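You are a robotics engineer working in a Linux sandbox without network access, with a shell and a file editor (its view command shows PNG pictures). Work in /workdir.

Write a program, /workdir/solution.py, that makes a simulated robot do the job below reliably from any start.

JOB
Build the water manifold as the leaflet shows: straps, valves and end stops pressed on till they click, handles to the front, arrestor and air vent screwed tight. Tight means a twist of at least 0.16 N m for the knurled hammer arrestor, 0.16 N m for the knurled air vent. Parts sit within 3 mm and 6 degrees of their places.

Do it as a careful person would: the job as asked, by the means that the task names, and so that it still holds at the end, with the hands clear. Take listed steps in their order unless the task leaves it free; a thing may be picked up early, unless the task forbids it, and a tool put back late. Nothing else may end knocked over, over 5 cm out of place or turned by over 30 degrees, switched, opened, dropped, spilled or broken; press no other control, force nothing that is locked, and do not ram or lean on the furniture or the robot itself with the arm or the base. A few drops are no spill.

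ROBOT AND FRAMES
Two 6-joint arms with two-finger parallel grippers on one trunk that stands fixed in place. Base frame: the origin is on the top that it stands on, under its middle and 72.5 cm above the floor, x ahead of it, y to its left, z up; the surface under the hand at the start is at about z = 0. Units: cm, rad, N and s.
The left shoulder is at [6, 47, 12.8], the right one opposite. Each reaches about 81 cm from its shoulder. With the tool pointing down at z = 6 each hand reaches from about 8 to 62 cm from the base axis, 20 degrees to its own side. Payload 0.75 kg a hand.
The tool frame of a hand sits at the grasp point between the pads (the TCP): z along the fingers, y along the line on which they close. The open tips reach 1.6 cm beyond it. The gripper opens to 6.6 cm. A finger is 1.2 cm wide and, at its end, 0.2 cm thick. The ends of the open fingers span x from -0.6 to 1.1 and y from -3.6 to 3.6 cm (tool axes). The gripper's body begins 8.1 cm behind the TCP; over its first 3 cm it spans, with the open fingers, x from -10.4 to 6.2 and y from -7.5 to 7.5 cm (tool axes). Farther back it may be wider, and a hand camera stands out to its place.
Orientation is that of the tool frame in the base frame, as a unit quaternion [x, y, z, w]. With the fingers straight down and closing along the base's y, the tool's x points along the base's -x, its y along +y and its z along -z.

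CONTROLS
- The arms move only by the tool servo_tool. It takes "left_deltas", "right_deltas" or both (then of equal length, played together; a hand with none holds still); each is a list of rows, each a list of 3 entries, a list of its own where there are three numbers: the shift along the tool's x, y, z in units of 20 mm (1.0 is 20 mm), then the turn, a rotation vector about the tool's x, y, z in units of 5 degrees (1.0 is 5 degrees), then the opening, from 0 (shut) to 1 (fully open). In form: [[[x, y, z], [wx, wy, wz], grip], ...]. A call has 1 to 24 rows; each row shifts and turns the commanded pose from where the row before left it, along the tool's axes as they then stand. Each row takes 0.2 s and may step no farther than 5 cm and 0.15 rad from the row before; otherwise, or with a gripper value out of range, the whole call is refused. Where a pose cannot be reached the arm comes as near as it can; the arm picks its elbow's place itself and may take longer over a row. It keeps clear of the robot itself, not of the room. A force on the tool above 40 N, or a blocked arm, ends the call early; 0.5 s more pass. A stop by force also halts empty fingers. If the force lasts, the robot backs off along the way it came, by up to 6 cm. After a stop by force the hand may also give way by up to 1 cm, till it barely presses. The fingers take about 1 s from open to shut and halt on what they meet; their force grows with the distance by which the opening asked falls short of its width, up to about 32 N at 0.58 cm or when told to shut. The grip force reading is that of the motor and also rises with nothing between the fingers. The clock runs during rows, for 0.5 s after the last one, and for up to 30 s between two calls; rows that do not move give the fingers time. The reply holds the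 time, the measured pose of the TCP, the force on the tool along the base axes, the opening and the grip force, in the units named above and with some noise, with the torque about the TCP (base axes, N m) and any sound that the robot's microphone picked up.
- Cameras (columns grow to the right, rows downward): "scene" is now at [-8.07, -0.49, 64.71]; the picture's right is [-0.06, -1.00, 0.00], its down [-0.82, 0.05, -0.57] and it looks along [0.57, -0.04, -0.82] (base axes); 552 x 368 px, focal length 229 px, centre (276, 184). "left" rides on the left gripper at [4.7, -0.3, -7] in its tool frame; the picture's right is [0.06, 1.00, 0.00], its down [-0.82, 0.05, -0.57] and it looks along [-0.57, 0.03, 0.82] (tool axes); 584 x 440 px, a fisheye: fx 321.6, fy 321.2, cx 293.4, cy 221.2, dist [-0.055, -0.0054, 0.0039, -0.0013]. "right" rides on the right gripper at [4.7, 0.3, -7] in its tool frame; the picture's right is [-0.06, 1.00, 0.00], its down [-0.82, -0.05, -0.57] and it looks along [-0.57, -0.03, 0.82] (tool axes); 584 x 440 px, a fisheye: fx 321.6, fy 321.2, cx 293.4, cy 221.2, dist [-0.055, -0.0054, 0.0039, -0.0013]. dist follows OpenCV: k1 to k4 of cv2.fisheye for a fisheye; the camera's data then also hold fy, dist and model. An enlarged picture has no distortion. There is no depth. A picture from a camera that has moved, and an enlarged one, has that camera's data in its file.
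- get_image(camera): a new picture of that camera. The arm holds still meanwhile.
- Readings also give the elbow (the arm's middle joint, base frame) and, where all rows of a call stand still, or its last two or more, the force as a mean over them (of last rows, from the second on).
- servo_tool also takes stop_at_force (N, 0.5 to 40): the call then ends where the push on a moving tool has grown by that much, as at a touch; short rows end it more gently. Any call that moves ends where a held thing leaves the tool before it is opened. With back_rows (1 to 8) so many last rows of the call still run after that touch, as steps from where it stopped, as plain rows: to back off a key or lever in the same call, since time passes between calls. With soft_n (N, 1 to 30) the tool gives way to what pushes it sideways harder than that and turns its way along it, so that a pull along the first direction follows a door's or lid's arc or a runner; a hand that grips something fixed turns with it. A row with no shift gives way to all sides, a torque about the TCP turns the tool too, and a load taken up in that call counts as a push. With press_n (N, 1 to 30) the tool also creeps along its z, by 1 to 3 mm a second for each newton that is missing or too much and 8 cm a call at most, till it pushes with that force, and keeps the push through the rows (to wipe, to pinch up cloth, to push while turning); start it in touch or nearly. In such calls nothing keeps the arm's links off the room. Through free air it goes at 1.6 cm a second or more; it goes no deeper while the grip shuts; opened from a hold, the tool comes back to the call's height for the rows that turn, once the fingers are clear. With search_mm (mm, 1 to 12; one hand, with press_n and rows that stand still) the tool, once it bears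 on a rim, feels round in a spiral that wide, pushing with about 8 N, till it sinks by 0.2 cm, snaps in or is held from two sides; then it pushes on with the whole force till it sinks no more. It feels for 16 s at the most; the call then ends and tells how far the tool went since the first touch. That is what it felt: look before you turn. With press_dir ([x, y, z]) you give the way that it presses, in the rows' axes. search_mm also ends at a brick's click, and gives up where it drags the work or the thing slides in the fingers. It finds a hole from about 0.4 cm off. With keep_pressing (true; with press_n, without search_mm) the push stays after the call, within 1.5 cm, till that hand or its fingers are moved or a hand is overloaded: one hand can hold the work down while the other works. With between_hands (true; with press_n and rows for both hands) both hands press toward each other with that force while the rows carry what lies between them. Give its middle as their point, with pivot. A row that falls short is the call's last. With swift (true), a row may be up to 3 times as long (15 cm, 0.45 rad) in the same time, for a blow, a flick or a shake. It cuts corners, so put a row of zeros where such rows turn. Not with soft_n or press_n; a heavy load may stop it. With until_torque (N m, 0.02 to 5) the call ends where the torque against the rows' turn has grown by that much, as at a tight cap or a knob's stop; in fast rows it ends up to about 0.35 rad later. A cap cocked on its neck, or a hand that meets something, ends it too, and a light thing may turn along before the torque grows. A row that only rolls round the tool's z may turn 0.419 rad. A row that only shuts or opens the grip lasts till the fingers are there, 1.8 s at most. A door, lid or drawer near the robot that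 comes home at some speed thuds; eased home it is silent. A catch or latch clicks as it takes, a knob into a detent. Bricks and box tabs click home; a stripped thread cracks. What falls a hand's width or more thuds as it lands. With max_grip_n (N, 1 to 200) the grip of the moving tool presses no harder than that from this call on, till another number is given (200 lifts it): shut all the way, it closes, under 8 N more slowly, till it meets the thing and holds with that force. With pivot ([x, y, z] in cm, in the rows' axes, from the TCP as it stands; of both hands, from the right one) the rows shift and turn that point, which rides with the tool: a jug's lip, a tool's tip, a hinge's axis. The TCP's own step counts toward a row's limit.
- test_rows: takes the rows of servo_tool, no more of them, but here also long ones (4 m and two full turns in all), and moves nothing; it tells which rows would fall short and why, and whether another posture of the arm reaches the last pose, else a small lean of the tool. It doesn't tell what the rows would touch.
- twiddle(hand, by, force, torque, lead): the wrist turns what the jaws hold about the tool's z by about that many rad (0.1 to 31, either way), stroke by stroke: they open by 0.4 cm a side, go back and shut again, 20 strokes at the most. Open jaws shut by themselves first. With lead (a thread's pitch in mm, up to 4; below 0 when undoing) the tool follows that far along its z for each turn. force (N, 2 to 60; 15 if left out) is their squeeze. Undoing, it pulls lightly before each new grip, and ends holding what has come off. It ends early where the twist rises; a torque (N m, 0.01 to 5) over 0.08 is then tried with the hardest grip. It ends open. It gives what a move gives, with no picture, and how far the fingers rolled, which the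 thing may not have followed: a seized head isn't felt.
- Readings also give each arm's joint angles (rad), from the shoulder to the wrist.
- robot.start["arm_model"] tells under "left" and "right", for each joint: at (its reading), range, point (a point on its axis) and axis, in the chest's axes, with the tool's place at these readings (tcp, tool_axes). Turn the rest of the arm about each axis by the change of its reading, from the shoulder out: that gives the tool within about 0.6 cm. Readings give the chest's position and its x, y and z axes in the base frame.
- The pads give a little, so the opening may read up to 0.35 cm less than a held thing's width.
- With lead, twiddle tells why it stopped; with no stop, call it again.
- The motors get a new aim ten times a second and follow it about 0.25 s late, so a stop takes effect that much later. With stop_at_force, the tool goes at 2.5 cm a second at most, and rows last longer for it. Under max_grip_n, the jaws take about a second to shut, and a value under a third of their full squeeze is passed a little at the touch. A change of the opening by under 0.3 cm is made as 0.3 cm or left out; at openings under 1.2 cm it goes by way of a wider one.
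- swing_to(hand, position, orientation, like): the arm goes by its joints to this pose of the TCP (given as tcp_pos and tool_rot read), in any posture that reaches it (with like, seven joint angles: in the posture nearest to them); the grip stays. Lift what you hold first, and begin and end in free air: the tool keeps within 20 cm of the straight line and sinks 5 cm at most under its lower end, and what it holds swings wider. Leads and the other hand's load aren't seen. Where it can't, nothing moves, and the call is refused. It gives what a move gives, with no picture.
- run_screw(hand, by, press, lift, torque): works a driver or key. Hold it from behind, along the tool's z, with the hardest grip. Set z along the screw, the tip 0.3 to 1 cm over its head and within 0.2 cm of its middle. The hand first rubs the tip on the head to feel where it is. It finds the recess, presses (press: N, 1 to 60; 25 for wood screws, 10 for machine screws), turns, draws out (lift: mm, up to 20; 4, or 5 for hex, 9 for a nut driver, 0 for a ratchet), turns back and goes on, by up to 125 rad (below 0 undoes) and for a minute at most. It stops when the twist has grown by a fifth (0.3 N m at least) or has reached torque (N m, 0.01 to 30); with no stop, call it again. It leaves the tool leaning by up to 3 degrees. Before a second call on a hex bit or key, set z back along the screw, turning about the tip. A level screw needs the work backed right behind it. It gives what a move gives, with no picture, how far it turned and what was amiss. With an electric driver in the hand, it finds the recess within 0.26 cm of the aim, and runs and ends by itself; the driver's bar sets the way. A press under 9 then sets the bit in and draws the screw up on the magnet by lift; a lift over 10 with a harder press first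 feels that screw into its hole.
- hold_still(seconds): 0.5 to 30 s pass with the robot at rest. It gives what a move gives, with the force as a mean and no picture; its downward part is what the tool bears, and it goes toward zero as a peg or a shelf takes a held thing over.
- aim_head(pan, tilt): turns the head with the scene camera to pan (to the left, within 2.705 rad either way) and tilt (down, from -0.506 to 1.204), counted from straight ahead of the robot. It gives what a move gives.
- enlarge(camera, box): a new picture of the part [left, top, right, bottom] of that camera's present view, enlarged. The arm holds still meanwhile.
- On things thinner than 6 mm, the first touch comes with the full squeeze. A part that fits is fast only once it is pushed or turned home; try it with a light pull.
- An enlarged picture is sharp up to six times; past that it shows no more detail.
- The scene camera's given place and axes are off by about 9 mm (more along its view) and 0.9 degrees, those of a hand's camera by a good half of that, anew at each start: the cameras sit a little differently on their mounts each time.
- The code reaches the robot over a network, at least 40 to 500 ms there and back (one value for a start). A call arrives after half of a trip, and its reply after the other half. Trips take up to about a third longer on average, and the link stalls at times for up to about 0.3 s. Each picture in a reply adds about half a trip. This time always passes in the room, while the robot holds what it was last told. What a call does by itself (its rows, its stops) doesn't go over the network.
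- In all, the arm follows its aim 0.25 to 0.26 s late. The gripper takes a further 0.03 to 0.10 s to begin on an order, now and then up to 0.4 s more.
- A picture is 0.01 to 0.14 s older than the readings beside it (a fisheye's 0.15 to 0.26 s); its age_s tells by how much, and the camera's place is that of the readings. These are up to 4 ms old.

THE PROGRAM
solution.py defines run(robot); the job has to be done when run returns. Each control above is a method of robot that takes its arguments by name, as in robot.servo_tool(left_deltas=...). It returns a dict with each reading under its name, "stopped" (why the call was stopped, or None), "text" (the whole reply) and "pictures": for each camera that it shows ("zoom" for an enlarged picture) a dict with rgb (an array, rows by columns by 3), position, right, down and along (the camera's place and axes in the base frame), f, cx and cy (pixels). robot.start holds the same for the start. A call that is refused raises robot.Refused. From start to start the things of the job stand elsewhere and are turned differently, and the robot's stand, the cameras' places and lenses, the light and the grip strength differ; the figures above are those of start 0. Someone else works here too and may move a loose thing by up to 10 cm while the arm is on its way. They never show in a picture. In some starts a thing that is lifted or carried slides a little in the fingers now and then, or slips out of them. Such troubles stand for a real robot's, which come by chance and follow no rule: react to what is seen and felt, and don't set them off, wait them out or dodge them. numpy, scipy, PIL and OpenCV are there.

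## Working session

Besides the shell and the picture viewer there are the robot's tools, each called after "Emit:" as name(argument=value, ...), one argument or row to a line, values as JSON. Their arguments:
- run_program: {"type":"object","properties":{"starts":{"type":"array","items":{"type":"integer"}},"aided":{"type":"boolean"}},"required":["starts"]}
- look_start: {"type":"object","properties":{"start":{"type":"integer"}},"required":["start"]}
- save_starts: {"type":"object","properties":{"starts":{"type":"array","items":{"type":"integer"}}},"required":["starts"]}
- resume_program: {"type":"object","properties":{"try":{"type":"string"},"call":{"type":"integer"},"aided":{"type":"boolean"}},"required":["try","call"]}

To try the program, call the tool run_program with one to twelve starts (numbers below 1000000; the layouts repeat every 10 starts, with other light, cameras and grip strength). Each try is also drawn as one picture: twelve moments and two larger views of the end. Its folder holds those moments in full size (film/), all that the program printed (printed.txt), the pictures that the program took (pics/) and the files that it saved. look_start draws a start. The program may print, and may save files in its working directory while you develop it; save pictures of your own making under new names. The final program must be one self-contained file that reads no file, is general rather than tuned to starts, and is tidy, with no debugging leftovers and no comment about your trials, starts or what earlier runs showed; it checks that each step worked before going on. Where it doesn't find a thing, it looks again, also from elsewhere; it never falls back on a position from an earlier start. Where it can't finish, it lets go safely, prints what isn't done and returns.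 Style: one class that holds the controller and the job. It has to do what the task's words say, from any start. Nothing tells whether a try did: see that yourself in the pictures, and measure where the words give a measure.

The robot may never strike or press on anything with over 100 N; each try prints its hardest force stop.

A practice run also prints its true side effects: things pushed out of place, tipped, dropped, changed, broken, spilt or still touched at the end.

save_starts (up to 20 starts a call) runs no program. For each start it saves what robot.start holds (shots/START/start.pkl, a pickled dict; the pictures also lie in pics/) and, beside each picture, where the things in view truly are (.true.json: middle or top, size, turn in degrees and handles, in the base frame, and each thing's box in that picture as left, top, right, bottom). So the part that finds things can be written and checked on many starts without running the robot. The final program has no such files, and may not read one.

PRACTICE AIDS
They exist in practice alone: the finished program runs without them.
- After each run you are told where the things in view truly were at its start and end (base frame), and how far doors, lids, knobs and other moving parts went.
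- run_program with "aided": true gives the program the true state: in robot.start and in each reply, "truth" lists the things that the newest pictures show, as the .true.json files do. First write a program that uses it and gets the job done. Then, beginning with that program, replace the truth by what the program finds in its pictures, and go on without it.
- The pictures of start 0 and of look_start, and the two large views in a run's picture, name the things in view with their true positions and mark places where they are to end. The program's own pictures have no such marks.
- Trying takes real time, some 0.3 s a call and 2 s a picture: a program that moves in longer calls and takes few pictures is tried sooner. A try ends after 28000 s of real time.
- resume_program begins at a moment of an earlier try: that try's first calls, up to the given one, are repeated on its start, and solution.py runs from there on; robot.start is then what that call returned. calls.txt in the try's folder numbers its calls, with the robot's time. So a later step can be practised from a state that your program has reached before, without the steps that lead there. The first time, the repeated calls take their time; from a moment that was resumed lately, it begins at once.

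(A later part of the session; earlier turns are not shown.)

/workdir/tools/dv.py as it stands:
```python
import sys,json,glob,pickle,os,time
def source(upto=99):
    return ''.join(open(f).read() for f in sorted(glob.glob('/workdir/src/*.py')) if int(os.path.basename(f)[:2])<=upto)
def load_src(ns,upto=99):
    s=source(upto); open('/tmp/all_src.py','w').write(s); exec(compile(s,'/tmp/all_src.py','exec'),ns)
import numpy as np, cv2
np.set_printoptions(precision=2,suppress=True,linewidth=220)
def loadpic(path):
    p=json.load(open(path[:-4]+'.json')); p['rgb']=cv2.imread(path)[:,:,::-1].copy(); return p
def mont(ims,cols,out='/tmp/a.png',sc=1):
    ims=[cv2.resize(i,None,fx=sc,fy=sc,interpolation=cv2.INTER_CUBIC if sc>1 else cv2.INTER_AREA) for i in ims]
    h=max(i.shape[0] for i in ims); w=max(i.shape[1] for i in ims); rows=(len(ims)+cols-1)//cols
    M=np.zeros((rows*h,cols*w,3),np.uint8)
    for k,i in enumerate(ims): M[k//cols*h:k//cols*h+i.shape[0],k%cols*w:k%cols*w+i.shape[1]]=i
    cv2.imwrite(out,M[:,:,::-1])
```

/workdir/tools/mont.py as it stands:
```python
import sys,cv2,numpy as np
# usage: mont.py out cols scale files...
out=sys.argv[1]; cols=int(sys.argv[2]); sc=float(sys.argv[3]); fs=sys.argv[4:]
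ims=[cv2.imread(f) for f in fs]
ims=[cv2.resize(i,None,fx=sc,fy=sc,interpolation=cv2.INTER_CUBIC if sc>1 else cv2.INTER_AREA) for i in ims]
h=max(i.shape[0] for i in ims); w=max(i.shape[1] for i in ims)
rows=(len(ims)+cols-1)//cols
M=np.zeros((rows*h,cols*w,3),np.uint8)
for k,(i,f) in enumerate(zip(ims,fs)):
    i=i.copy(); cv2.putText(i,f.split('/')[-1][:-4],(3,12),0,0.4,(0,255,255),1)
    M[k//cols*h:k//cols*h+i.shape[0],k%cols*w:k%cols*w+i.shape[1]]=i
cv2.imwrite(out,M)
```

```bash
cd /workdir; for k in 176 171 177; do echo == $k; sed -n '/FILL 1 /,$p' runs/037_start$k/log.txt | grep -vE "look |INSPECT" | sed 's/ h (.*) w/ w/' | cut -c1-200 | head -48; done
```

```text
== 176
[25 73s] FILL 1 blue bar
[25 73s] PICK blue bar [45.50 -13.31 2.36] right cost 0.21 tilt -0 w 2.56 gap 1.8 hid 0  to [29.95 -5.13 2.98]
[31 88s]   settled 0 [0.02 -0.06 -0.12 -0.16 -0.10 -0.02]
[34 93s]   in hand [-0.08 -0.01 -0.16 -0.22 0.60 -0.06] w 2.56 grip 33.2
[36 101s] DROP blue bar [32.23 -5.97 19.06]
[38 105s] SETBACK test drop
[38 105s]   forget blue bar [32.22 -5.98 19.67] 294/0.67
[46 111s]   found blue bar [28.30 -2.93 1.28] up 0.0 yaw -129
[46 111s] SURVEY 7s missing [] poor 
[46 111s]   forget blue bar [28.41 -2.80 1.28] 82/0.67
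[53 138s]   found blue bar [26.91 -3.04 3.24] up -0.0 yaw -129
[53 138s]   around 12s missing []
[53 138s] FILL 1 blue bar
[53 138s] PICK blue bar [26.91 -3.04 3.24] right cost 3.75 tilt 90 w 1.54 gap 1.8 hid 1  to [47.36 -0.67 1.29]
[58 163s]   settled 1 [-0.07 -0.05 -0.12 -0.24 -0.04 0.10]
[61 166s]   in hand [0.03 -0.07 0.03 0.33 0.06 0.05] w 1.51 grip 33.5
[61 166s] PUT DOWN blue bar
[72 190s]   > servo_tool  heard: thud, thud thud, thud
[76 195s] SETBACK the hand does not get to its place
[84 203s]   forget red bar [39.32 -7.20 2.36] 200/0.13
[84 203s]   forget leaflet [58.48 -7.26 13.03] 210/0.16
[84 203s]   found red bar [38.74 -8.13 2.36] up 1.0 yaw -93
[84 203s] SURVEY 8s missing ['leaflet'] poor blue_bar:134/0.18
[84 203s] PUT DOWN blue bar
[98 233s] SETBACK in recover the hand does not get to its place
[106 241s] SURVEY 4s missing ['leaflet'] poor 
[106 241s] PUT DOWN blue bar
[117 263s]   > servo_tool stopped in row 2 (right hand): the force on the tool passed its limit at 41 N (the readings are from after the stop); the commanded pose is now the measured one  
[118 264s] SETBACK in recover the arm was stopped on its way
[118 264s] SKIP blue bar [('blue manifold bar', [28.4, -3.1, 5.5]), ('red manifold bar', [40.0, -8.0, 2.4])]
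[120 266s] PUT DOWN blue bar
[126 274s]   > servo_tool stopped in row 2 (right hand): the force on the tool passed its limit at 42 N (the readings are from after the stop); the commanded pose is now the measured one  
== 171
[24 69s] FILL 1 blue bar
[24 69s] PICK blue bar [45.76 -0.52 2.37] left cost 1.14 tilt 20 w 2.56 gap 1.8 hid 0  to [31.99 -5.78 3.01]
[29 79s]   settled 1 [-0.05 0.03 -0.11 0.27 -0.01 0.01]
[32 83s]   in hand [-0.03 0.02 -0.12 -0.08 0.35 0.21] w 2.56 grip 31.5
[33 87s] DROP blue bar [31.95 -5.89 15.09]
[34 88s]   > servo_tool  heard: thud thud
[35 90s] SETBACK test drop
[35 90s]   forget blue bar [32.00 -5.94 15.88] 365/0.60
[43 98s]   found blue bar [32.33 -5.68 1.28] up 0.0 yaw -91
[43 98s] SURVEY 7s missing [] poor blue_bar:57/0.48
[43 98s]   forget blue bar [32.37 -6.37 1.28] 57/0.48
[51 126s]   found blue bar [30.84 -5.51 4.05] up -0.7 yaw -90
[51 126s]   around 15s missing []
[51 126s] FILL 1 blue bar
[51 126s] PICK red bar [40.18 -5.72 2.38] right cost 3.02 tilt 30 w 1.54 gap 1.8 hid 1  to [14.00 -6.00 0.00]
[58 162s]   settled 2 [-0.08 -0.08 -0.04 -0.21 0.20 0.24]
[61 166s]   in hand [0.02 0.00 0.00 0.25 -0.46 0.33] w 1.51 grip 31.3
[61 166s] PUT DOWN red bar
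[66 175s]   settled 1 [0.06 0.07 0.02 -0.04 -0.06 -0.05]
[68 178s]   press 3  went [-0.01 0.13 -0.60 0.37 -0.00 -0.03] over -3.1 F [-0.1, -2.2, 5.3] w 1.51
[72 183s] SETBACK no hand can get at the blue bar
[79 193s] SURVEY 2s missing [] poor 
[79 193s] FILL 1 blue bar
[79 193s] SETBACK no hand can get at the blue bar
[84 193s] SURVEY 2s missing [] poor 
[84 193s] FILL 1 blue bar
[84 193s] SETBACK no hand can get at the blue bar
[84 193s] SKIP blue bar [('blue manifold bar', [30.3, -5.1, 4.1]), ('red manifold bar', [13.6, -5.3, 2.4])]
== 177
[25 70s] FILL 1 blue bar
[25 70s] PICK blue bar [36.36 -4.68 2.36] right cost 0.12 tilt -0 w 2.56 gap 1.8 hid 0  to [21.43 -5.30 2.99]
[31 86s]   settled 0 [-0.06 0.08 0.02 0.25 -0.05 0.03]
[34 90s]   in hand [-0.05 0.01 -0.04 0.11 -0.21 0.20] w 2.57 grip 30.3
[35 93s] DROP blue bar [24.55 -4.46 11.78]
[37 96s] SETBACK test drop
[37 96s]   forget blue bar [24.50 -4.53 12.19] 306/0.65
[45 104s]   forget red bar [30.00 -3.89 2.35] 194/0.06
[45 104s]   found blue bar [29.18 -4.88 2.36] up 1.0 yaw -90
[45 104s]   found red bar [31.81 -3.89 2.36] up 1.0 yaw -89
[45 104s] SURVEY 14s missing [] poor 
[45 104s]   forget blue bar [29.15 -4.88 2.36] 192/0.66
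[52 135s]   found blue bar [29.11 -4.89 2.36] up 1.0 yaw -90
[52 135s]   around 10s missing []
[52 135s] FILL 1 blue bar
[52 135s] PICK blue bar [29.11 -4.89 2.36] right cost 2.63 tilt -0 w 1.54 gap 1.8 hid 0  to [21.38 -5.33 3.01]
[57 158s]   settled 0 [0.02 -0.02 -0.03 0.06 -0.22 -0.02]
[60 163s]   in hand [0.02 -0.04 -0.16 -0.22 -0.68 -0.02] w 1.52 grip 30.4
[67 173s]   settled 3 [0.02 0.07 0.06 -0.00 0.13 -0.08]
[72 180s]   press 5  went [-0.01 0.06 -0.47 0.26 0.02 0.24] over -0.04 F [-0.3, -0.8, 0.7] w 1.52
[74 182s]   push 5 went [-0.02 0.01 -0.03 0.05 0.06 0.08] F [-0.5, -0.3, 5.7] T [-0.1, -0.13, -0.01] w 1.52 q [1.18 0.36 1.57 0.16 1.18 0.43]
[78 187s] DONE blue bar misfit 0.14 [-0.03 -0.01 -0.05 -0.05 -0.27 0.08] 198/0.63
[78 187s] FILL 2 red bar
[78 187s] PICK red bar [31.78 -3.88 2.38] right cost 3.02 tilt 20 w 1.54 gap 1.8 hid 1  to [12.94 -5.30 2.99]
[83 200s]   settled 1 [0.01 -0.03 -0.01 -0.10 0.09 0.02]
[86 204s]   in hand [0.00 -0.03 0.01 0.05 -0.12 0.05] w 1.52 grip 30.0
[87 207s] DROP red bar [13.84 -5.24 15.58]
[89 211s] SETBACK test drop
[89 211s]   forget red bar [13.78 -5.23 15.98] 305/0.66
[98 221s]   found red bar [6.11 -5.18 2.36] up 1.0 yaw -107
[98 221s] SURVEY 8s missing [] poor red_bar:179/0.41
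[98 221s]   forget red bar [6.05 -5.18 2.36] 179/0.41
[101 238s]   found red bar [2.58 -4.66 1.28] up 0.0 yaw -102
[101 238s]   around 5s missing []
[101 238s] FILL 2 red bar
[101 238s] SETBACK no hand can get at the red bar
[109 254s]   forget red bar [3.30 -4.68 1.28] 171/0.15
[109 254s] SURVEY 11s missing ['red bar'] poor 
[112 274s]   found red bar [2.23 -4.71 1.28] up 0.0 yaw -101
[112 274s]   around 2s missing []
[112 274s] FILL 2 red bar
[112 274s] SETBACK no hand can get at the red bar
[120 288s]   forget red bar [2.79 -4.67 1.28] 166/0.12
[120 288s] SURVEY 12s missing ['red bar'] poor 
[123 308s]   found red bar [2.15 -4.77 1.28] up 0.0 yaw -101
[123 308s]   around 3s missing []
[123 308s] FILL 2 red bar
[123 308s] SETBACK no hand can get at the red bar
```

```bash
cd /workdir && ls runs/037_start17{6,1,7}/ex_*.jpg; python3 tools/mont.py /tmp/m.jpg 3 0.8 $(ls runs/037_start176/ex_*.jpg | head -3) $(ls runs/037_start171/ex_*.jpg | head -3) $(ls runs/037_start177/ex_*.jpg | tail -3)
```

```text
runs/037_start171/ex_0051_0.jpg
runs/037_start171/ex_0051_1.jpg
runs/037_start171/ex_0051_2.jpg
runs/037_start176/ex_0053_0.jpg
runs/037_start176/ex_0053_1.jpg
runs/037_start176/ex_0053_2.jpg
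runs/037_start177/ex_0052_0.jpg
runs/037_start177/ex_0052_1.jpg
runs/037_start177/ex_0052_2.jpg
runs/037_start177/ex_0101_0.jpg
runs/037_start177/ex_0112_0.jpg
runs/037_start177/ex_0123_0.jpg
```

View /tmp/m.jpg

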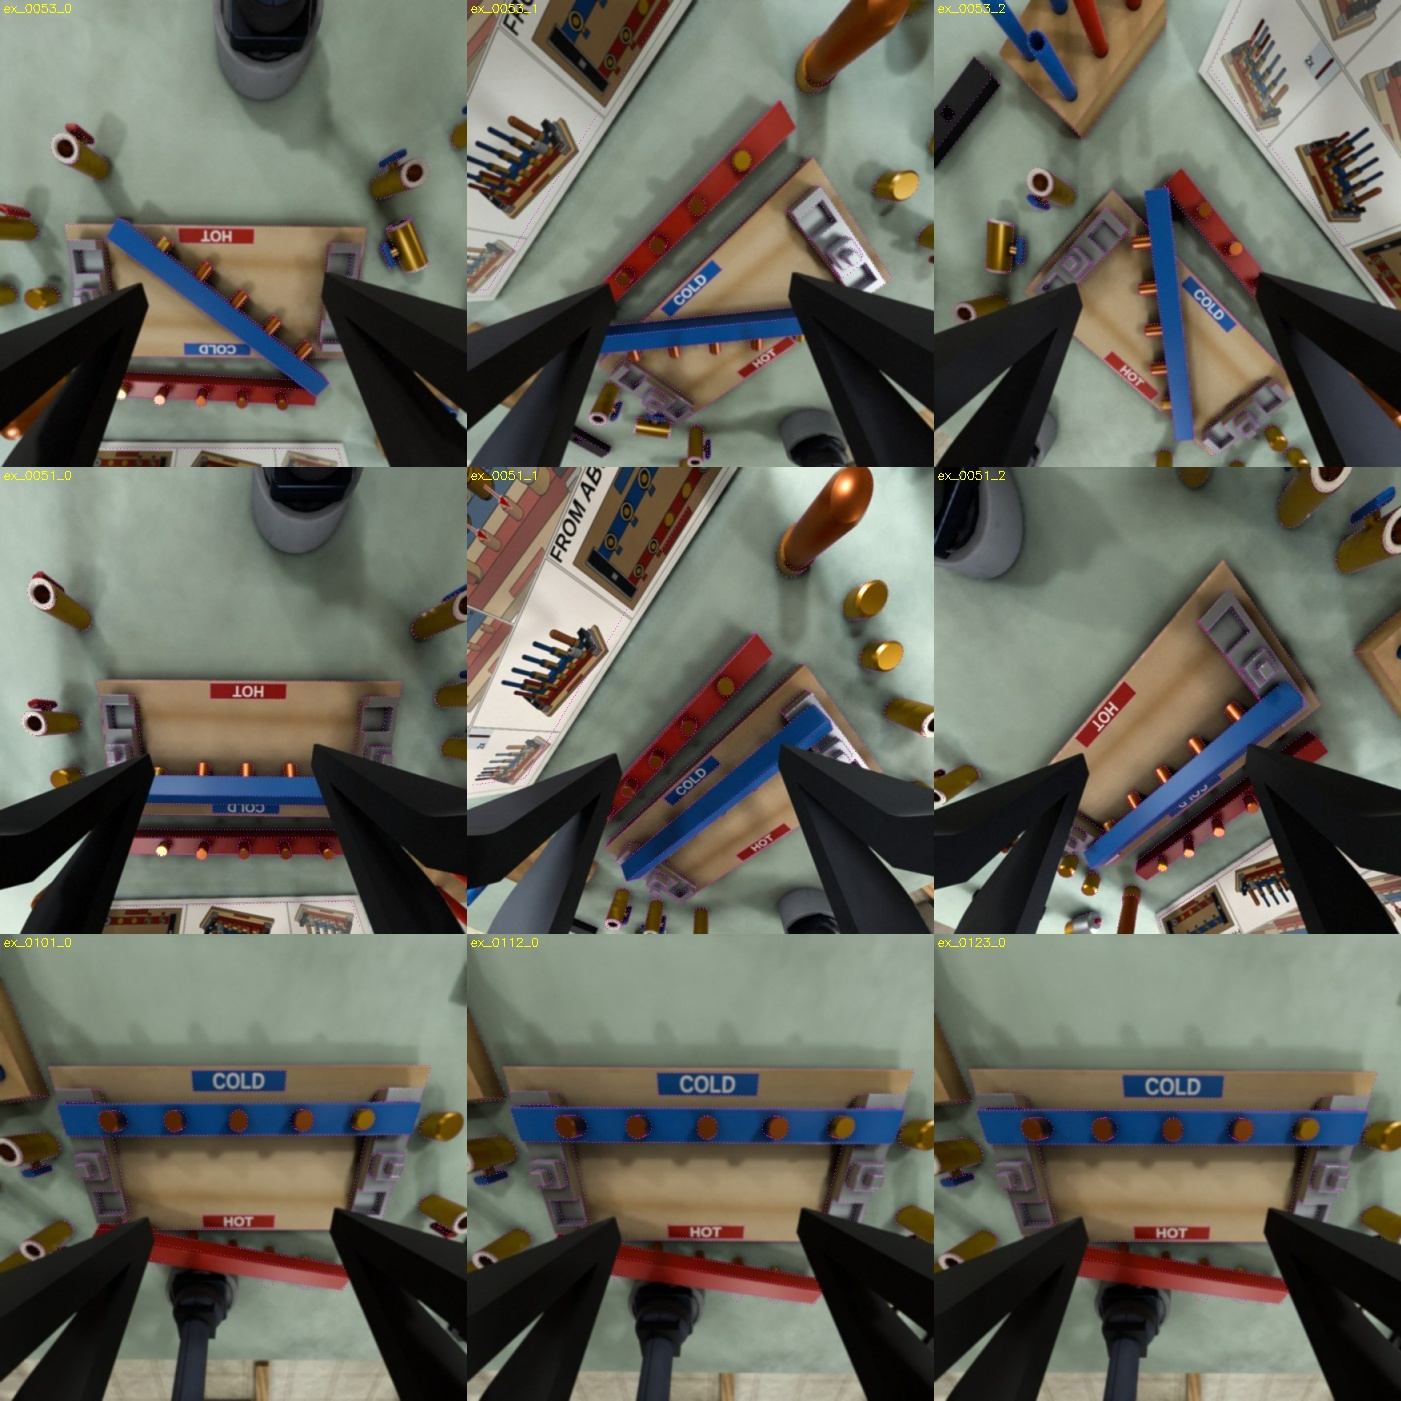

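```bash
cd /workdir && wc -l src/* && ls runs | tail -20 && cat tools/build.py
```

```text
   288 src/10_geom.py
    84 src/20_parts.py
   136 src/30_fit.py
   253 src/35_search.py
    99 src/40_arm.py
   172 src/50_belief.py
   179 src/55_plan.py
   205 src/60_control.py
   318 src/70_sense.py
   468 src/80_job.py
  2202 total
033_start142
033_start147
033_start149
034_start150
034_start152
034_start153
034_start154
034_start155
034_start156
034_start158
034_start159
035_start160
035_start161
035_start166
035_start169
036_start166
037_start170
037_start171
037_start176
037_start177
"""build.py [dev] [experiment.py] [checkpoint.pkl] -> solution.py"""
import sys,zlib,base64; sys.path.insert(0,'/workdir/tools')
from dv import source
s=source()
if len(sys.argv)>1:
    s=s.split('\ndef run(robot)')[0]+open('/workdir/tools/devclass.py').read()
    for a in sys.argv[1:]:
        if a.endswith('.pkl'): s+='\nBLOB='+repr(base64.b64encode(zlib.compress(open(a,'rb').read())))+'\n'
        if a.endswith('.py'): s+=open(a).read()
compile(s,'solution.py','exec'); open('/workdir/solution.py','w').write(s); print(len(s.splitlines()),'lines')
```

```bash
cd /workdir && cat src/10_geom* src/20_parts*
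```

```text
"""Builds the water manifold shown on the leaflet with two arms.

All lengths are in cm. Every part has a small solid model made of blocks and
cones. The models are matched to the edges in the camera pictures, which tells
where the parts are and where the hands truly are relative to them.
"""
import contextlib
import itertools
import math
from collections import Counter
from types import SimpleNamespace

import cv2
import numpy as np
from scipy.spatial import cKDTree
from scipy.spatial.transform import Rotation


class Record(SimpleNamespace):
    """Named fields, compared by identity."""
    __eq__, __ne__, __hash__ = object.__eq__, object.__ne__, object.__hash__


# ---------------------------------------------------------------- rigid motion

X, Y, Z = np.eye(3)
DEG = math.pi / 180


def unit(v):
    return v / np.maximum(np.linalg.norm(v, axis=-1, keepdims=True), 1e-12)


def exp_rot(w):
    return cv2.Rodrigues(np.asarray(w, float))[0]


def log_rot(rot):
    return Rotation.from_matrix(rot).as_rotvec()


def pose(position=(0, 0, 0), rot=None):
    out = np.eye(4)
    out[:3, 3] = position
    if rot is not None:
        out[:3, :3] = rot
    return out


def turned(axis, angle):
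    return pose(rot=exp_rot(axis * angle))


def inv(a):
    return pose(-a[:3, :3].T @ a[:3, 3], a[:3, :3].T)


def apply(a, points):
    return np.asarray(points) @ a[:3, :3].T + a[:3, 3]


def nudged(a, twist):
    """Shifts a pose and turns it about its own origin, both along the outer axes."""
    return pose(a[:3, 3] + twist[:3], exp_rot(twist[3:]) @ a[:3, :3])


def offset(a, b):
    """The twist that nudges pose b to pose a."""
    return np.r_[a[:3, 3] - b[:3, 3], log_rot(a[:3, :3] @ b[:3, :3].T)]


def adjoint(a):
    """Takes a twist in the frame of pose a to a twist about the outer origin."""
    rot = a[:3, :3]
    return np.block([[rot, np.cross(a[:3, 3], rot.T).T], [np.zeros((3, 3)), rot]])


def lifted(a, height):
    return pose(Z * height) @ a


def aligning(a, b):
    """The shortest rotation that takes direction a to direction b."""
    axis = np.cross(a, b)
    return exp_rot(unit(axis) * math.atan2(np.linalg.norm(axis), a @ b))


def heading(v):
    return math.atan2(v[1], v[0])


def wrap(angle):
    return (angle + math.pi) % (2 * math.pi) - math.pi


# ---------------------------------------------------------------- solid models

OPAQUE, TABLE, WOOD, STEEL, BLUE, RED, BRASS, COPPER, BLACK, WHITE, BORE, PAPER = range(-1, 11)
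CORNERS = np.array(list(itertools.product((0, 1), repeat=3)))
BLOCK_EDGES = np.array([(a, a + bit) for bit in (1, 2, 4) for a in range(8) if not a & bit])
BLOCK_FACES = np.array([(0, 1, 3, 2), (4, 6, 7, 5), (0, 4, 5, 1), (2, 3, 7, 6), (0, 2, 6, 4), (1, 5, 7, 3)])


def block(material, xs, ys, zs, top=None):
    """A box, or with top = (xs, ys) a box that tapers from zs[0] to zs[1]."""
    spans = [(sorted(xs), sorted(ys)), tuple(map(sorted, top or (xs, ys)))]
    return [('block', material, [(spans[k][0][i], spans[k][1][j], zs[k]) for i, j, k in CORNERS])]


def lathe(material, profile, at=(0, 0, 0), axis=Z):
    """A solid of revolution through the (height, radius) pairs of the profile."""
    return [('cone', material, [*(np.array(at) + axis * z0), *axis, z1 - z0, r0, r1])
            for (z0, r0), (z1, r1) in zip(profile, profile[1:])]


def solid(*groups):
    pieces = [piece for group in groups for piece in group]
    blocks = [p for p in pieces if p[0] == 'block']
    cones = [p for p in pieces if p[0] == 'cone']
    return make_solid(np.array([p[2] for p in blocks], float).reshape(-1, 8, 3),
                      np.array([p[2] for p in cones], float).reshape(-1, 9), np.array([p[1] for p in blocks + cones]))


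def make_solid(blocks, cones, materials):
    shape = Record(blocks=blocks, cones=cones, materials=materials)
    shape.skin = skin(shape)
    shape.bounds = np.where(CORNERS, shape.skin.max(0), shape.skin.min(0))
    return shape


def skin(shape, spacing=0.7):
    """Points all over the surface of a solid."""
    def fractions(length):
        return np.linspace(0, 1, 2 + int(length / spacing))[:, None]

    points = []
    for a, b, c, d in shape.blocks[:, BLOCK_FACES].reshape(-1, 4, 3):
        u, v = fractions(np.linalg.norm(b - a)), fractions(np.linalg.norm(d - a))[:, None]
        points.append((a + (b - a) * u) * (1 - v) + (d + (c - d) * u) * v)
    for *frame, length, r0, r1 in shape.cones:
        turn, v = fractions(2 * math.pi * max(r0, r1)) * 2 * math.pi, fractions(length)[:, None]
        ring = (X * np.cos(turn) + Y * np.sin(turn)) @ aligning(Z, np.array(frame[3:])).T
        points.append(frame[:3] + v * length * frame[3:] + ring * (r0 + (r1 - r0) * v))
    points = np.concatenate([p.reshape(-1, 3) for p in points])
    return points[np.unique(np.round(points / (spacing / 2)), axis=0, return_index=True)[1]]


def lowest(shape, at):
    return (shape.skin @ at[2, :3]).min() + at[2, 3]


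def spun(shape, at, turns):
    """A solid's pose in several evenly spaced headings."""
    middle = apply(at, Z * shape.bounds[:, 2].mean())
    return [pose(middle) @ turned(Z, 2 * math.pi * k / turns) @ pose(-middle) @ at for k in range(turns)]


def compose(items):
    """Puts (solid, pose) pairs into one world that rays can be cast into."""
    blocks = np.concatenate([apply(at, s.blocks) for s, at in items])
    cones = np.concatenate([np.c_[apply(at, s.cones[:, :3]), s.cones[:, 3:6] @ at[:3, :3].T, s.cones[:, 6:]]
                            for s, at in items])
    owner = [[k] * len(s.blocks) for k, (s, _) in enumerate(items)]
    owner += [[k] * len(s.cones) for k, (s, _) in enumerate(items)]
    material = [s.materials[:len(s.blocks)] for s, _ in items] + [s.materials[len(s.blocks):] for s, _ in items]
    faces = blocks[:, BLOCK_FACES]
    middle = blocks.mean(1)
    normal = unit(np.cross(faces[:, :, 2] - faces[:, :, 0], faces[:, :, 3] - faces[:, :, 1]))
    normal *= np.sign(((faces.mean(2) - middle[:, None]) * normal).sum(2))[..., None]
    return Record(blocks=blocks, cones=cones, normal=normal, level=(normal * faces.mean(2)).sum(2),
                  owner=np.array(sum(owner, []) + [-1]), material=np.concatenate(material + [[TABLE]]),
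                  middle=np.r_[middle, cones[:, :3] + cones[:, 3:6] * cones[:, 6:7] / 2],
                  radius=np.r_[np.linalg.norm(blocks - middle[:, None], axis=2).max(1),
                               np.hypot(cones[:, 6] / 2, cones[:, 7:].max(1))])


def cast(world, origin, rays):
    """For unit rays: the piece that each meets first (-1: none), how far, and the normal there."""
    towards = world.middle - origin
    least = np.sqrt(np.maximum((towards ** 2).sum(1) - world.radius ** 2, 0))
    least[least == 0] = -np.inf
    piece, ray = np.nonzero(towards @ rays.T >= least[:, None])
    count = len(world.blocks)
    split = np.searchsorted(piece, count)
    with np.errstate(divide='ignore', invalid='ignore'):
        b, d = piece[:split], rays[ray[:split]]
        slope = np.einsum('kfc,kc->kf', world.normal[b], d)
        t = (world.level - world.normal @ origin)[b] / slope
        entering = np.where(slope < 0, t, -np.inf)
        t_block = entering.max(1)
        t_block[t_block > np.where(slope >= 0, t, np.inf).min(1)] = np.inf
        n_block = world.normal[b, entering.argmax(1)]

        cone, d = world.cones[piece[split:] - count], rays[ray[split:]]
        start, axis, length, r0 = origin - cone[:, :3], cone[:, 3:6], cone[:, 6], cone[:, 7]
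        taper = (cone[:, 8] - r0) / length
        sz, dz = (start * axis).sum(1), (d * axis).sum(1)
        sr, dr = start - axis * sz[:, None], d - axis * dz[:, None]
        qa = (dr * dr).sum(1) - (taper * dz) ** 2
        qb = (sr * dr).sum(1) - (r0 + taper * sz) * taper * dz
        qc = (sr * sr).sum(1) - (r0 + taper * sz) ** 2
        t_side = (-qb - np.sqrt(qb * qb - qa * qc)) / qa
        on_side = (sz + t_side * dz >= 0) & (sz + t_side * dz <= length)
        t_cap = (np.where(dz > 0, 0, length) - sz) / dz
        on_cap = (qa * t_cap + 2 * qb) * t_cap + qc <= 0
        t_cone = np.where(on_cap, t_cap, np.where(on_side, t_side, np.inf))
        n_cone = np.where(on_cap[:, None], -axis * np.sign(dz)[:, None],
                          unit(unit(sr + dr * t_side[:, None]) - axis * taper[:, None]))
    t = np.r_[t_block, t_cone]
    order = np.flatnonzero((t > 0) & np.isfinite(t))
    order = order[np.argsort(-t[order])]
    met, far, normal = np.full(len(rays), -1), np.full(len(rays), 1e3), np.tile(Z, (len(rays), 1))
    met[ray[order]], far[ray[order]], normal[ray[order]] = piece[order], t[order], np.r_[n_block, n_cone][order]
    return met, far, normal


def spread(counts):
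    """For each of several lines, its index and evenly spaced fractions along it."""
    counts = np.maximum(counts, 1).astype(int)
    index = np.repeat(np.arange(len(counts)), counts)
    return index, (np.arange(len(index)) - np.repeat(np.cumsum(counts) - counts, counts) + 0.5) / counts[index]


def outline(world, origin, spacing, chosen):
    """Points, tangents and pieces along the edges and contours of the chosen pieces, `spacing` rad apart."""
    count = len(world.blocks)
    step = spacing * np.maximum(np.linalg.norm(world.middle - origin, axis=1), 5)
    b, c = np.flatnonzero(chosen[:count]), np.flatnonzero(chosen[count:])
    cone = world.cones[c]
    axis, length, radii = cone[:, 3:6], cone[:, 6], cone[:, 7:]
    ends = np.stack([cone[:, :3], cone[:, :3] + axis * length[:, None]], 1)
    view = origin - cone[:, :3]
    height = (view * axis).sum(1)
    across = view - axis * height[:, None]
    u = unit(across + 1e-9)
    v = np.cross(axis, u)
    cosine = (radii[:, 0] + (radii[:, 1] - radii[:, 0]) / length * height) / (np.linalg.norm(across, axis=1) + 1e-9)
    seen = np.abs(cosine) < 1
    lines, pieces = [world.blocks[b][:, BLOCK_EDGES].reshape(-1, 2, 3)], [np.repeat(b, 12)]
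    for side in (1, -1):
        radial = u * cosine[:, None] + v * side * np.sqrt(np.maximum(1 - cosine ** 2, 0))[:, None]
        lines.append((ends + radii[:, :, None] * radial[:, None])[seen])
        pieces.append(c[seen] + count)
    lines, pieces = np.concatenate(lines), np.concatenate(pieces)
    along = lines[:, 1] - lines[:, 0]
    k, t = spread(np.round(np.linalg.norm(along, axis=1) / step[pieces]))
    rim, turn = spread(np.round(2 * math.pi * radii / step[c + count, None]).ravel())
    cos, sin = np.cos(2 * math.pi * turn)[:, None], np.sin(2 * math.pi * turn)[:, None]
    ring = ends.reshape(-1, 3)[rim] + radii.ravel()[rim, None] * (u[rim // 2] * cos + v[rim // 2] * sin)
    return (np.r_[lines[k, 0] + along[k] * t[:, None], ring],
            np.r_[unit(along[k]), v[rim // 2] * cos - u[rim // 2] * sin],
            np.r_[pieces[k], c[rim // 2] + count])


# ---------------------------------------------------------------- cameras

def camera_pose(picture):
    axes = np.c_[picture['right'], picture['down'], picture['along']]
    return pose(picture['position'], Rotation.from_matrix(axes).as_matrix())


def project(view, points):
    local = apply(inv(view.pose), points)
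    return local[..., :2] / np.maximum(local[..., 2:], 1e-3) * view.f + view.centre


def rays_through(view, pixels):
    flat = (np.asarray(pixels, float) - view.centre) / view.f
    return unit(np.concatenate([flat, np.ones_like(flat[..., :1])], -1)) @ view.pose[:3, :3].T


def on_level(view, pixels, height):
    rays = rays_through(view, pixels)
    return view.pose[:3, 3] + rays * (height - view.pose[2, 3]) / rays[..., 2:]


def pixel_grid(image, step=1):
    return np.stack(np.meshgrid(*(np.arange(0, size, step) for size in image.shape[1::-1])), -1)


def in_frame(view, pixels, margin=0):
    size = view.rgb.shape[1::-1]
    return ((pixels >= margin) & (pixels <= np.array(size) - 1 - margin)).all(-1)


def sample(image, pixels):
    pixels = np.asarray(pixels, np.float32)
    return cv2.remap(image, pixels[..., 0], pixels[..., 1], cv2.INTER_LINEAR, borderMode=cv2.BORDER_REPLICATE)


# ---------------------------------------------------------------- the parts
# A part's frame lies in the middle of its foot; on the board, x runs to the right and y to the back.

PORT_PITCH, BAR_ROW, POST_X = 5.4, 4.2, 14.85
UPRIGHT = pose()
HOLES = [pose((x, y, 0.4)) for y in (-5, 0, 5) for x in (-2.5, 2.5)]


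def board_solid():
    pieces = [block(WOOD, (-18, 18), (-8.48, 8.48), (0, 1.8)),
              block(BLUE, (-4.48, 4.48), (6.48, 8.15), (1.75, 1.81)),
              block(RED, (-4.48, 4.48), (-6.48, -8.15), (1.75, 1.81))]
    for side in (1, -1):
        xs, x = (side * 13.45, side * 16.6), side * POST_X
        pieces += [block(STEEL, xs, ys, (2.78, 4)) for ys in ((-6.6, -5.6), (-2.8, 2.8), (5.6, 6.6))]
        pieces += [block(STEEL, xs, (-6.6, 6.6), (1.8, 2.78)),
                   block(STEEL, (side * 16.1, side * 16.6), (-6.6, 6.6), (2.78, 4)),
                   block(STEEL, (x - 1.12, x + 1.12), (-1.12, 1.12), (4, 5.4)),
                   block(STEEL, (x - 0.52, x + 0.52), (-0.52, 0.52), (5.4, 6.7))]
    return solid(*pieces)


def bar_solid(colour):
    stubs = [lathe(COPPER, [(2.5, 0.77), (4.62, 0.77), (4.72, 0.67)], X * PORT_PITCH * k) for k in (-2, -1, 0, 1)]
    return solid(block(colour, (-16, 16), (-1.28, 1.28), (0, 2.5)), *stubs,
                 lathe(BRASS, [(2.5, 0.77), (3.83, 0.77), (3.93, 0.67)], X * PORT_PITCH * 2))


def valve_solid(colour):
    return solid(lathe(WHITE, [(0, 1.27), (0.3, 1.27)]), lathe(BRASS, [(0.3, 1.34), (5.9, 1.34)]),
                 lathe(WHITE, [(5.9, 1.27), (6.2, 1.27)]), lathe(BORE, [(-0.005, 0.8), (6.205, 0.8)]),
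                 lathe(BRASS, [(1.2, 0.49), (1.96, 0.49)], Z * 3.1, -Y),
                 block(colour, (-0.57, 0.57), (-1.96, -2.635), (1.55, 4.65)))


def pipe_solid(colour):
    return solid(lathe(colour, [(0, 0.77), (9, 0.77)]), lathe(BORE, [(-0.005, 0.575), (9.005, 0.575)]))


def lying(height, radius, slope=0.0, roll=0.0):
    """The pose of a round part that lies along x with its middle over the origin."""
    return pose(Z * radius) @ turned(Y, math.pi / 2 + slope) @ turned(Z, roll) @ pose(-Z * height / 2)


def end_for_end(shape):
    """The turn that swaps the ends of a valve or a pipe, which then looks the same."""
    return pose(Z * np.sum(shape.bounds[:2, 2])) @ turned(Y, math.pi)


def kind(shape, colours, *rests, twins=(UPRIGHT,)):
    """rests: the ways in which it can rest on a table, each with the range of headings worth trying.
    twins: the poses, in its own frame, in which it looks much the same."""
    return Record(solid=shape, colours=np.atleast_1d(colours), rests=[(at, span * DEG) for at, span in rests],
                  twins=twins)


ON_SIDE, ON_HANDLE = lying(6.2, 1.35, 0, 163 * DEG), lying(6.2, 2.635, 0, 90 * DEG)
KINDS = {
    'board': kind(board_solid(), WOOD, (UPRIGHT, 360)),
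    'leaflet': kind(solid(block(PAPER, (-21, 21), (0, 0.3), (0.2, 25.9), ((-21, 21), (14.85, 15.15)))),
                    PAPER, (turned(Z, -105 * DEG), 30)),
    'rack': kind(solid(block(WOOD, (-4.7, 4.7), (-7.2, 7.2), (0, 2.97))), WOOD, (UPRIGHT, 180)),
    'strap': kind(solid(*[block(BLACK, (s * 0.55, s * 6.37), (-1.19, 1.19), (0, 1.37)) for s in (1, -1)],
                        *[block(BLACK, (-0.55, 0.55), (s * 0.55, s * 1.19), (0, 1.37)) for s in (1, -1)]),
                  BLACK, (UPRIGHT, 180)),
    'end stop': kind(solid(lathe(WHITE, [(0, 1.27), (0.3, 1.27)]), lathe(BORE, [(-0.005, 0.8), (2.2, 0.8)]),
                           lathe(BRASS, [(0.3, 1.33), (2.66, 1.33), (2.97, 1.03)])),
                     BRASS, (UPRIGHT, 0), (lying(2.97, 1.35), 360), (pose(Z * 2.97) @ turned(Y, math.pi), 0)),
    'vent': kind(solid(lathe(BRASS, [(0, 1.59), (1.93, 1.59)]),
                       lathe(STEEL, [(1.93, 1.59), (2.4, 1.78), (5.72, 1.78), (6.22, 1.375)]),
                       lathe(RED, [(6.22, 0.485), (7.15, 0.485)])),
                 [BRASS, RED], (UPRIGHT, 0), (lying(7.15, 1.8), 360)),
    'arrestor': kind(solid(lathe(BRASS, [(0, 1.595), (1.77, 1.595)]),
                           lathe(COPPER, [(1.77, 1.33), (9.53, 1.33), (10.03, 1.2), (10.43, 0.85), (10.68, 0.28)])),
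                     COPPER, (UPRIGHT, 0), (lying(10.7, 1.5, 2 * DEG), 360))}
for name, colour in (('blue', BLUE), ('red', RED)):
    KINDS[f'{name} bar'] = kind(
        bar_solid(colour), colour, (UPRIGHT, 360),
        *[(pose(Z * 1.28) @ turned(X, side * math.pi / 2) @ pose(-Z * 1.25), 360) for side in (1, -1)],
        twins=[pose(X * PORT_PITCH * k) @ turned(Z, turn) for k in range(-2, 3) for turn in (0, math.pi)])
    KINDS[f'{name} valve'] = kind(valve_solid(colour), BRASS, (UPRIGHT, 360), (ON_SIDE, 360), (ON_HANDLE, 180))
    KINDS[f'{name} pipe'] = kind(pipe_solid(colour), colour, (lying(9, 0.8), 180), (UPRIGHT, 0))
```

```bash
cd /workdir && cat src/55_plan*
```

```text
# ---------------------------------------------------------------- reach and room

DOWN = pose(rot=np.diag([-1.0, 1, -1]))
OPEN = 6.6
WAIST = 1.325  # when its first joint reads more than this, an arm meets the stand
GUARD = [(x, side * y, z) for side in (1, -1)  # points of the hand that the robot keeps away from its pedestal
         for x, y, z in ((0, 3.3, 0.3), (1.8, 5.4, -5.5), (-1.8, 5.6, -5.5), (-9.6, 1.2, -12), (4.2, 1, -10))]


def parking(chain):
    return pose((34, math.copysign(50, chain.shoulder[1]), 28)) @ DOWN


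def within(points, low, high):
    """For each box, given by two corners, which of the points lie in it."""
    inside = True
    for k in range(3):
        inside = inside & (points[:, k] > low[..., k, None]) & (points[:, k] < high[..., k, None])
    return inside


def clearance(items, points, floor=0):
    """The least room that solids made of blocks leave to some points and to the table."""
    world = compose(items)
    margin = np.where(world.material[:-1] == OPAQUE, 0.3, 0)
    room = world.blocks[..., 2].min(1) - margin - floor
    low, high = world.blocks.min(1) - 2, world.blocks.max(1) + 2
    points = points[within(points, low.min(0), high.max(0))]
    piece, point = np.nonzero(within(points, low, high))
    gaps = (np.einsum('kfc,kc->kf', world.normal[piece], points[point]) - world.level[piece]).max(1)
    return min(room.min(), (gaps - margin[piece]).min(initial=2))


def room_at(chain, q, width, points, load=None):
    """The clearance of the hand and forearm in a posture, and of the box around a part that it carries."""
    *hand, _, forearm = arm_shape(chain, q, width)
    if load:
        box = Record(blocks=load.solid.bounds[None], cones=np.zeros((0, 9)), materials=np.array([BLACK]))
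        hand.append((box, hand[-1][1] @ load.local))
    return clearance([*hand, forearm], points)


def ease(chain, q):
    """How far a posture keeps from the joints' limits, a straight elbow or wrist and the robot's body (rad)."""
    if q is None:
        return -1.0
    both = np.array([q, q - chain.zero])
    least = min((both - chain.limits[:, 0]).min(), (chain.limits[:, 1] - both).min(), q[2] - 0.4, q[4] - 0.2,
                3 * (WAIST - abs(both[1, 0])))
    if least > 0 and q[2] > 1.9:
        x, y, z = (apply(forward(chain, both[1])[0], GUARD) - chain.shoulder * (1, 1, 0)).T
        least = min(least, (np.hypot(x, y) - np.interp(z, (6, 13, 17), (13.8, 11.5, 6))).min() / 10)
    return least


def raised(chain, q, height):
    """A posture with the hand so much higher, and as much nearer to the shoulder as that takes."""
    tool = forward(chain, q)[0]
    inward = unit((chain.shoulder - tool[:3, 3]) * (1, 1, 0))
    for way in np.arange(0, 2 * height, 0.5):
        found = inverse(chain, pose(Z * height + inward * way) @ tool)
        if ease(chain, found) >= min(ease(chain, q), 0.05):
            return found
    return q


def paced(chain, postures, stride):
    """Postures along a way, one for each row: `stride` cm apart, and closer at both ends."""
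    postures = np.array(postures)
    fine = np.concatenate([np.linspace(a, b, 12, endpoint=False) for a, b in zip(postures, postures[1:])] + [postures[-1:]])
    tools = forward(chain, fine)[0]
    gone = np.r_[0, np.cumsum([max(np.linalg.norm(twist[:3]) / stride, np.linalg.norm(twist[3:]) / 0.11, 1e-6)
                               for twist in map(offset, tools[1:], tools)])]
    count = int(gone[-1]) + 3
    speeds = np.minimum(np.minimum(np.arange(1, count + 1) / 2, np.arange(count, 0, -1) / 3), 1)
    marks = np.cumsum(speeds) / speeds.sum() * gone[-1]
    return np.array([np.interp(marks, gone, joint) for joint in fine.T]).T


def awkwardness(chain, tool, width, points, lift, margin=0.15):
    """How hard it is for a hand to work at a pose, to lift it and to draw back from it; inf if it cannot."""
    postures = []
    for at in (tool, lifted(tool, lift), tool @ pose(-Z * 5)):
        postures.append(inverse(chain, at))
        if ease(chain, postures[-1]) < margin / 5:
            return np.inf
    room = room_at(chain, postures[0], width, points)
    if room >= margin:
        room = min(room + 0.3, *(room_at(chain, q, width, points) for q in postures[1:]))
    if room < margin:
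        return np.inf
    cramped = 4 * max(0.3 - min(ease(chain, q) for q in postures), 0) + 2 * max(0.9 - room, 0)
    return cramped + 0.1 * abs(postures[0][3]) + 0.05 * abs(postures[0][5])


def grasp_pose(point, yaw, tilt, depth, roll=0.0):
    """The tool's pose in a part's frame: a point of the part lies between the pads, `depth` beyond the TCP."""
    return pose(point) @ turned(Z, yaw) @ turned(Y, -tilt) @ DOWN @ turned(Z, roll) @ pose((-0.3 * depth, 0, -depth))


# ---------------------------------------------------------------- the leaflet's plan

def handling(holds, entry, forces, **others):
    """How a kind of part is held and fitted.

    holds: where it can be gripped; spare ones serve only to carry it. These, the depths and the tilts of the grasp
    come with the best first.
    turns: in how many headings it looks the same. entry: how high over its place it meets its seat.
    forces: how hard it is pressed, time after time."""
    usual = dict(turns=24, depths=(0.3, 1), tilts=(20, 10, 0, 30, -10, 35, -20, 25, 15, -15, -25, 40), spare=[],
                 clicks=False, screwed=False, both_ends=False, slim=True)
    return Record(**{**usual, **others}, holds=holds, entry=entry, forces=forces)


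def hold(point, width, count=24, roll=0.0):
    """A point to grip, the width there, the number of directions around it, and the hand's roll away from level."""
    return point, width, count, roll


def round_holds(width, *heights):
    return [hold((0, 0, height), width) for height in heights]


ANY_TILT = (20, 10, 30, 0, 40, -10, 50, -20, -30, 55, -45, 60, -50, 70)
SHUNT_TILT = (90, -90, 75, -75, 105, -105, 60, -60, 120, -120, 130, -130)
FIRM = (22, 26, 29, 31, 31)
HANDLING = {
    'bar': handling([hold((0, 0, 2.1), 2.56, 2), hold((0, 0, 3.9), 1.54)], 1.2, [5], turns=1, slim=False,
                    tilts=(0, 10, 20, -10, 30, -20, 40)),
    'strap': handling([hold((0, 0, 1.5), 2.38, 2)], 1.3, FIRM, turns=2, slim=False, tilts=(10, 0, 20, -10, 30, -20),
                      spare=[hold((x, 0, 1.5), 2.38, 2) for x in (3, -3, 5.5, -5.5)], clicks=True),
    'vent': handling(round_holds(3.56, 4.6, 5.3), 1.3, [6], tilts=(0, 15, -15, 30), depths=(0,), screwed=True),
    'arrestor': handling(round_holds(2.66, 7.5, 6), 1.3, [6], tilts=(0, 15, -15, 30), depths=(0,), screwed=True),
    'valve': handling(round_holds(2.68, 4.5, 5.4, 5.85), 2.2, FIRM, turns=1, clicks=True,
                      spare=[*round_holds(2.68, 0.8, 0.35), hold((0, -2.55, 3.1), 3.1, roll=math.pi / 2)]),
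    'stop': handling(round_holds(2.66, 1.8, 2.4), 2.2, FIRM, clicks=True,
                     spare=[*round_holds(2.66, 1.2, 0.7), hold((0, 0, 1.5), 2.97, roll=math.pi / 2)]),
    'pipe': handling(round_holds(1.54, 5.5, 7, 8), 2.2, [12, 12], tilts=ANY_TILT[:10], depths=(0.3, 1, 1.3),
                     both_ends=True)}


def handling_of(thing):
    return HANDLING[thing.name.split()[-1]]


def is_upright(part):
    return located(part)[2, 2] > 0.5


def is_lying(part):
    return abs(located(part)[2, 2]) < 0.5


def make_seat(name, base, at):
    """A place for a part: on the part in another seat, or else on the table."""
    return Record(name=name, base=base, at=at, part=None, fast=False, done=False, tries=0, turnings=0)


def place_of(seat):
    return seat.at if seat.base is None else located(seat.base.part) @ seat.at


def leaflet_seats():
    """All seats, in the order of the leaflet's steps."""
    def port(name, bar, number, height=2.55):
        return make_seat(name, bar, pose(((number - 3) * PORT_PITCH, 0, height)))

    board = make_seat('board', None, pose())
    blue = make_seat('blue bar', board, pose((0, BAR_ROW, 2.9)))
    red = make_seat('red bar', board, pose((0, -BAR_ROW, 2.9)))
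    straps = [make_seat('strap', board, pose((x, 0, 5.5)) @ turned(Z, math.pi / 2)) for x in (POST_X, -POST_X)]
    blue_valves = [port('blue valve', blue, number) for number in (4, 3, 2, 1)]
    red_valves = [port('red valve', red, number) for number in (1, 2)]
    return [board, blue, red, *straps, port('vent', red, 5, 2.7), port('arrestor', blue, 5, 2.7),
            *blue_valves, *red_valves, port('end stop', red, 3), port('end stop', red, 4),
            *[make_seat('blue pipe', valve, pose(Z * 4)) for valve in blue_valves],
            *[make_seat('red pipe', valve, pose(Z * 4)) for valve in red_valves[::-1]]]
```

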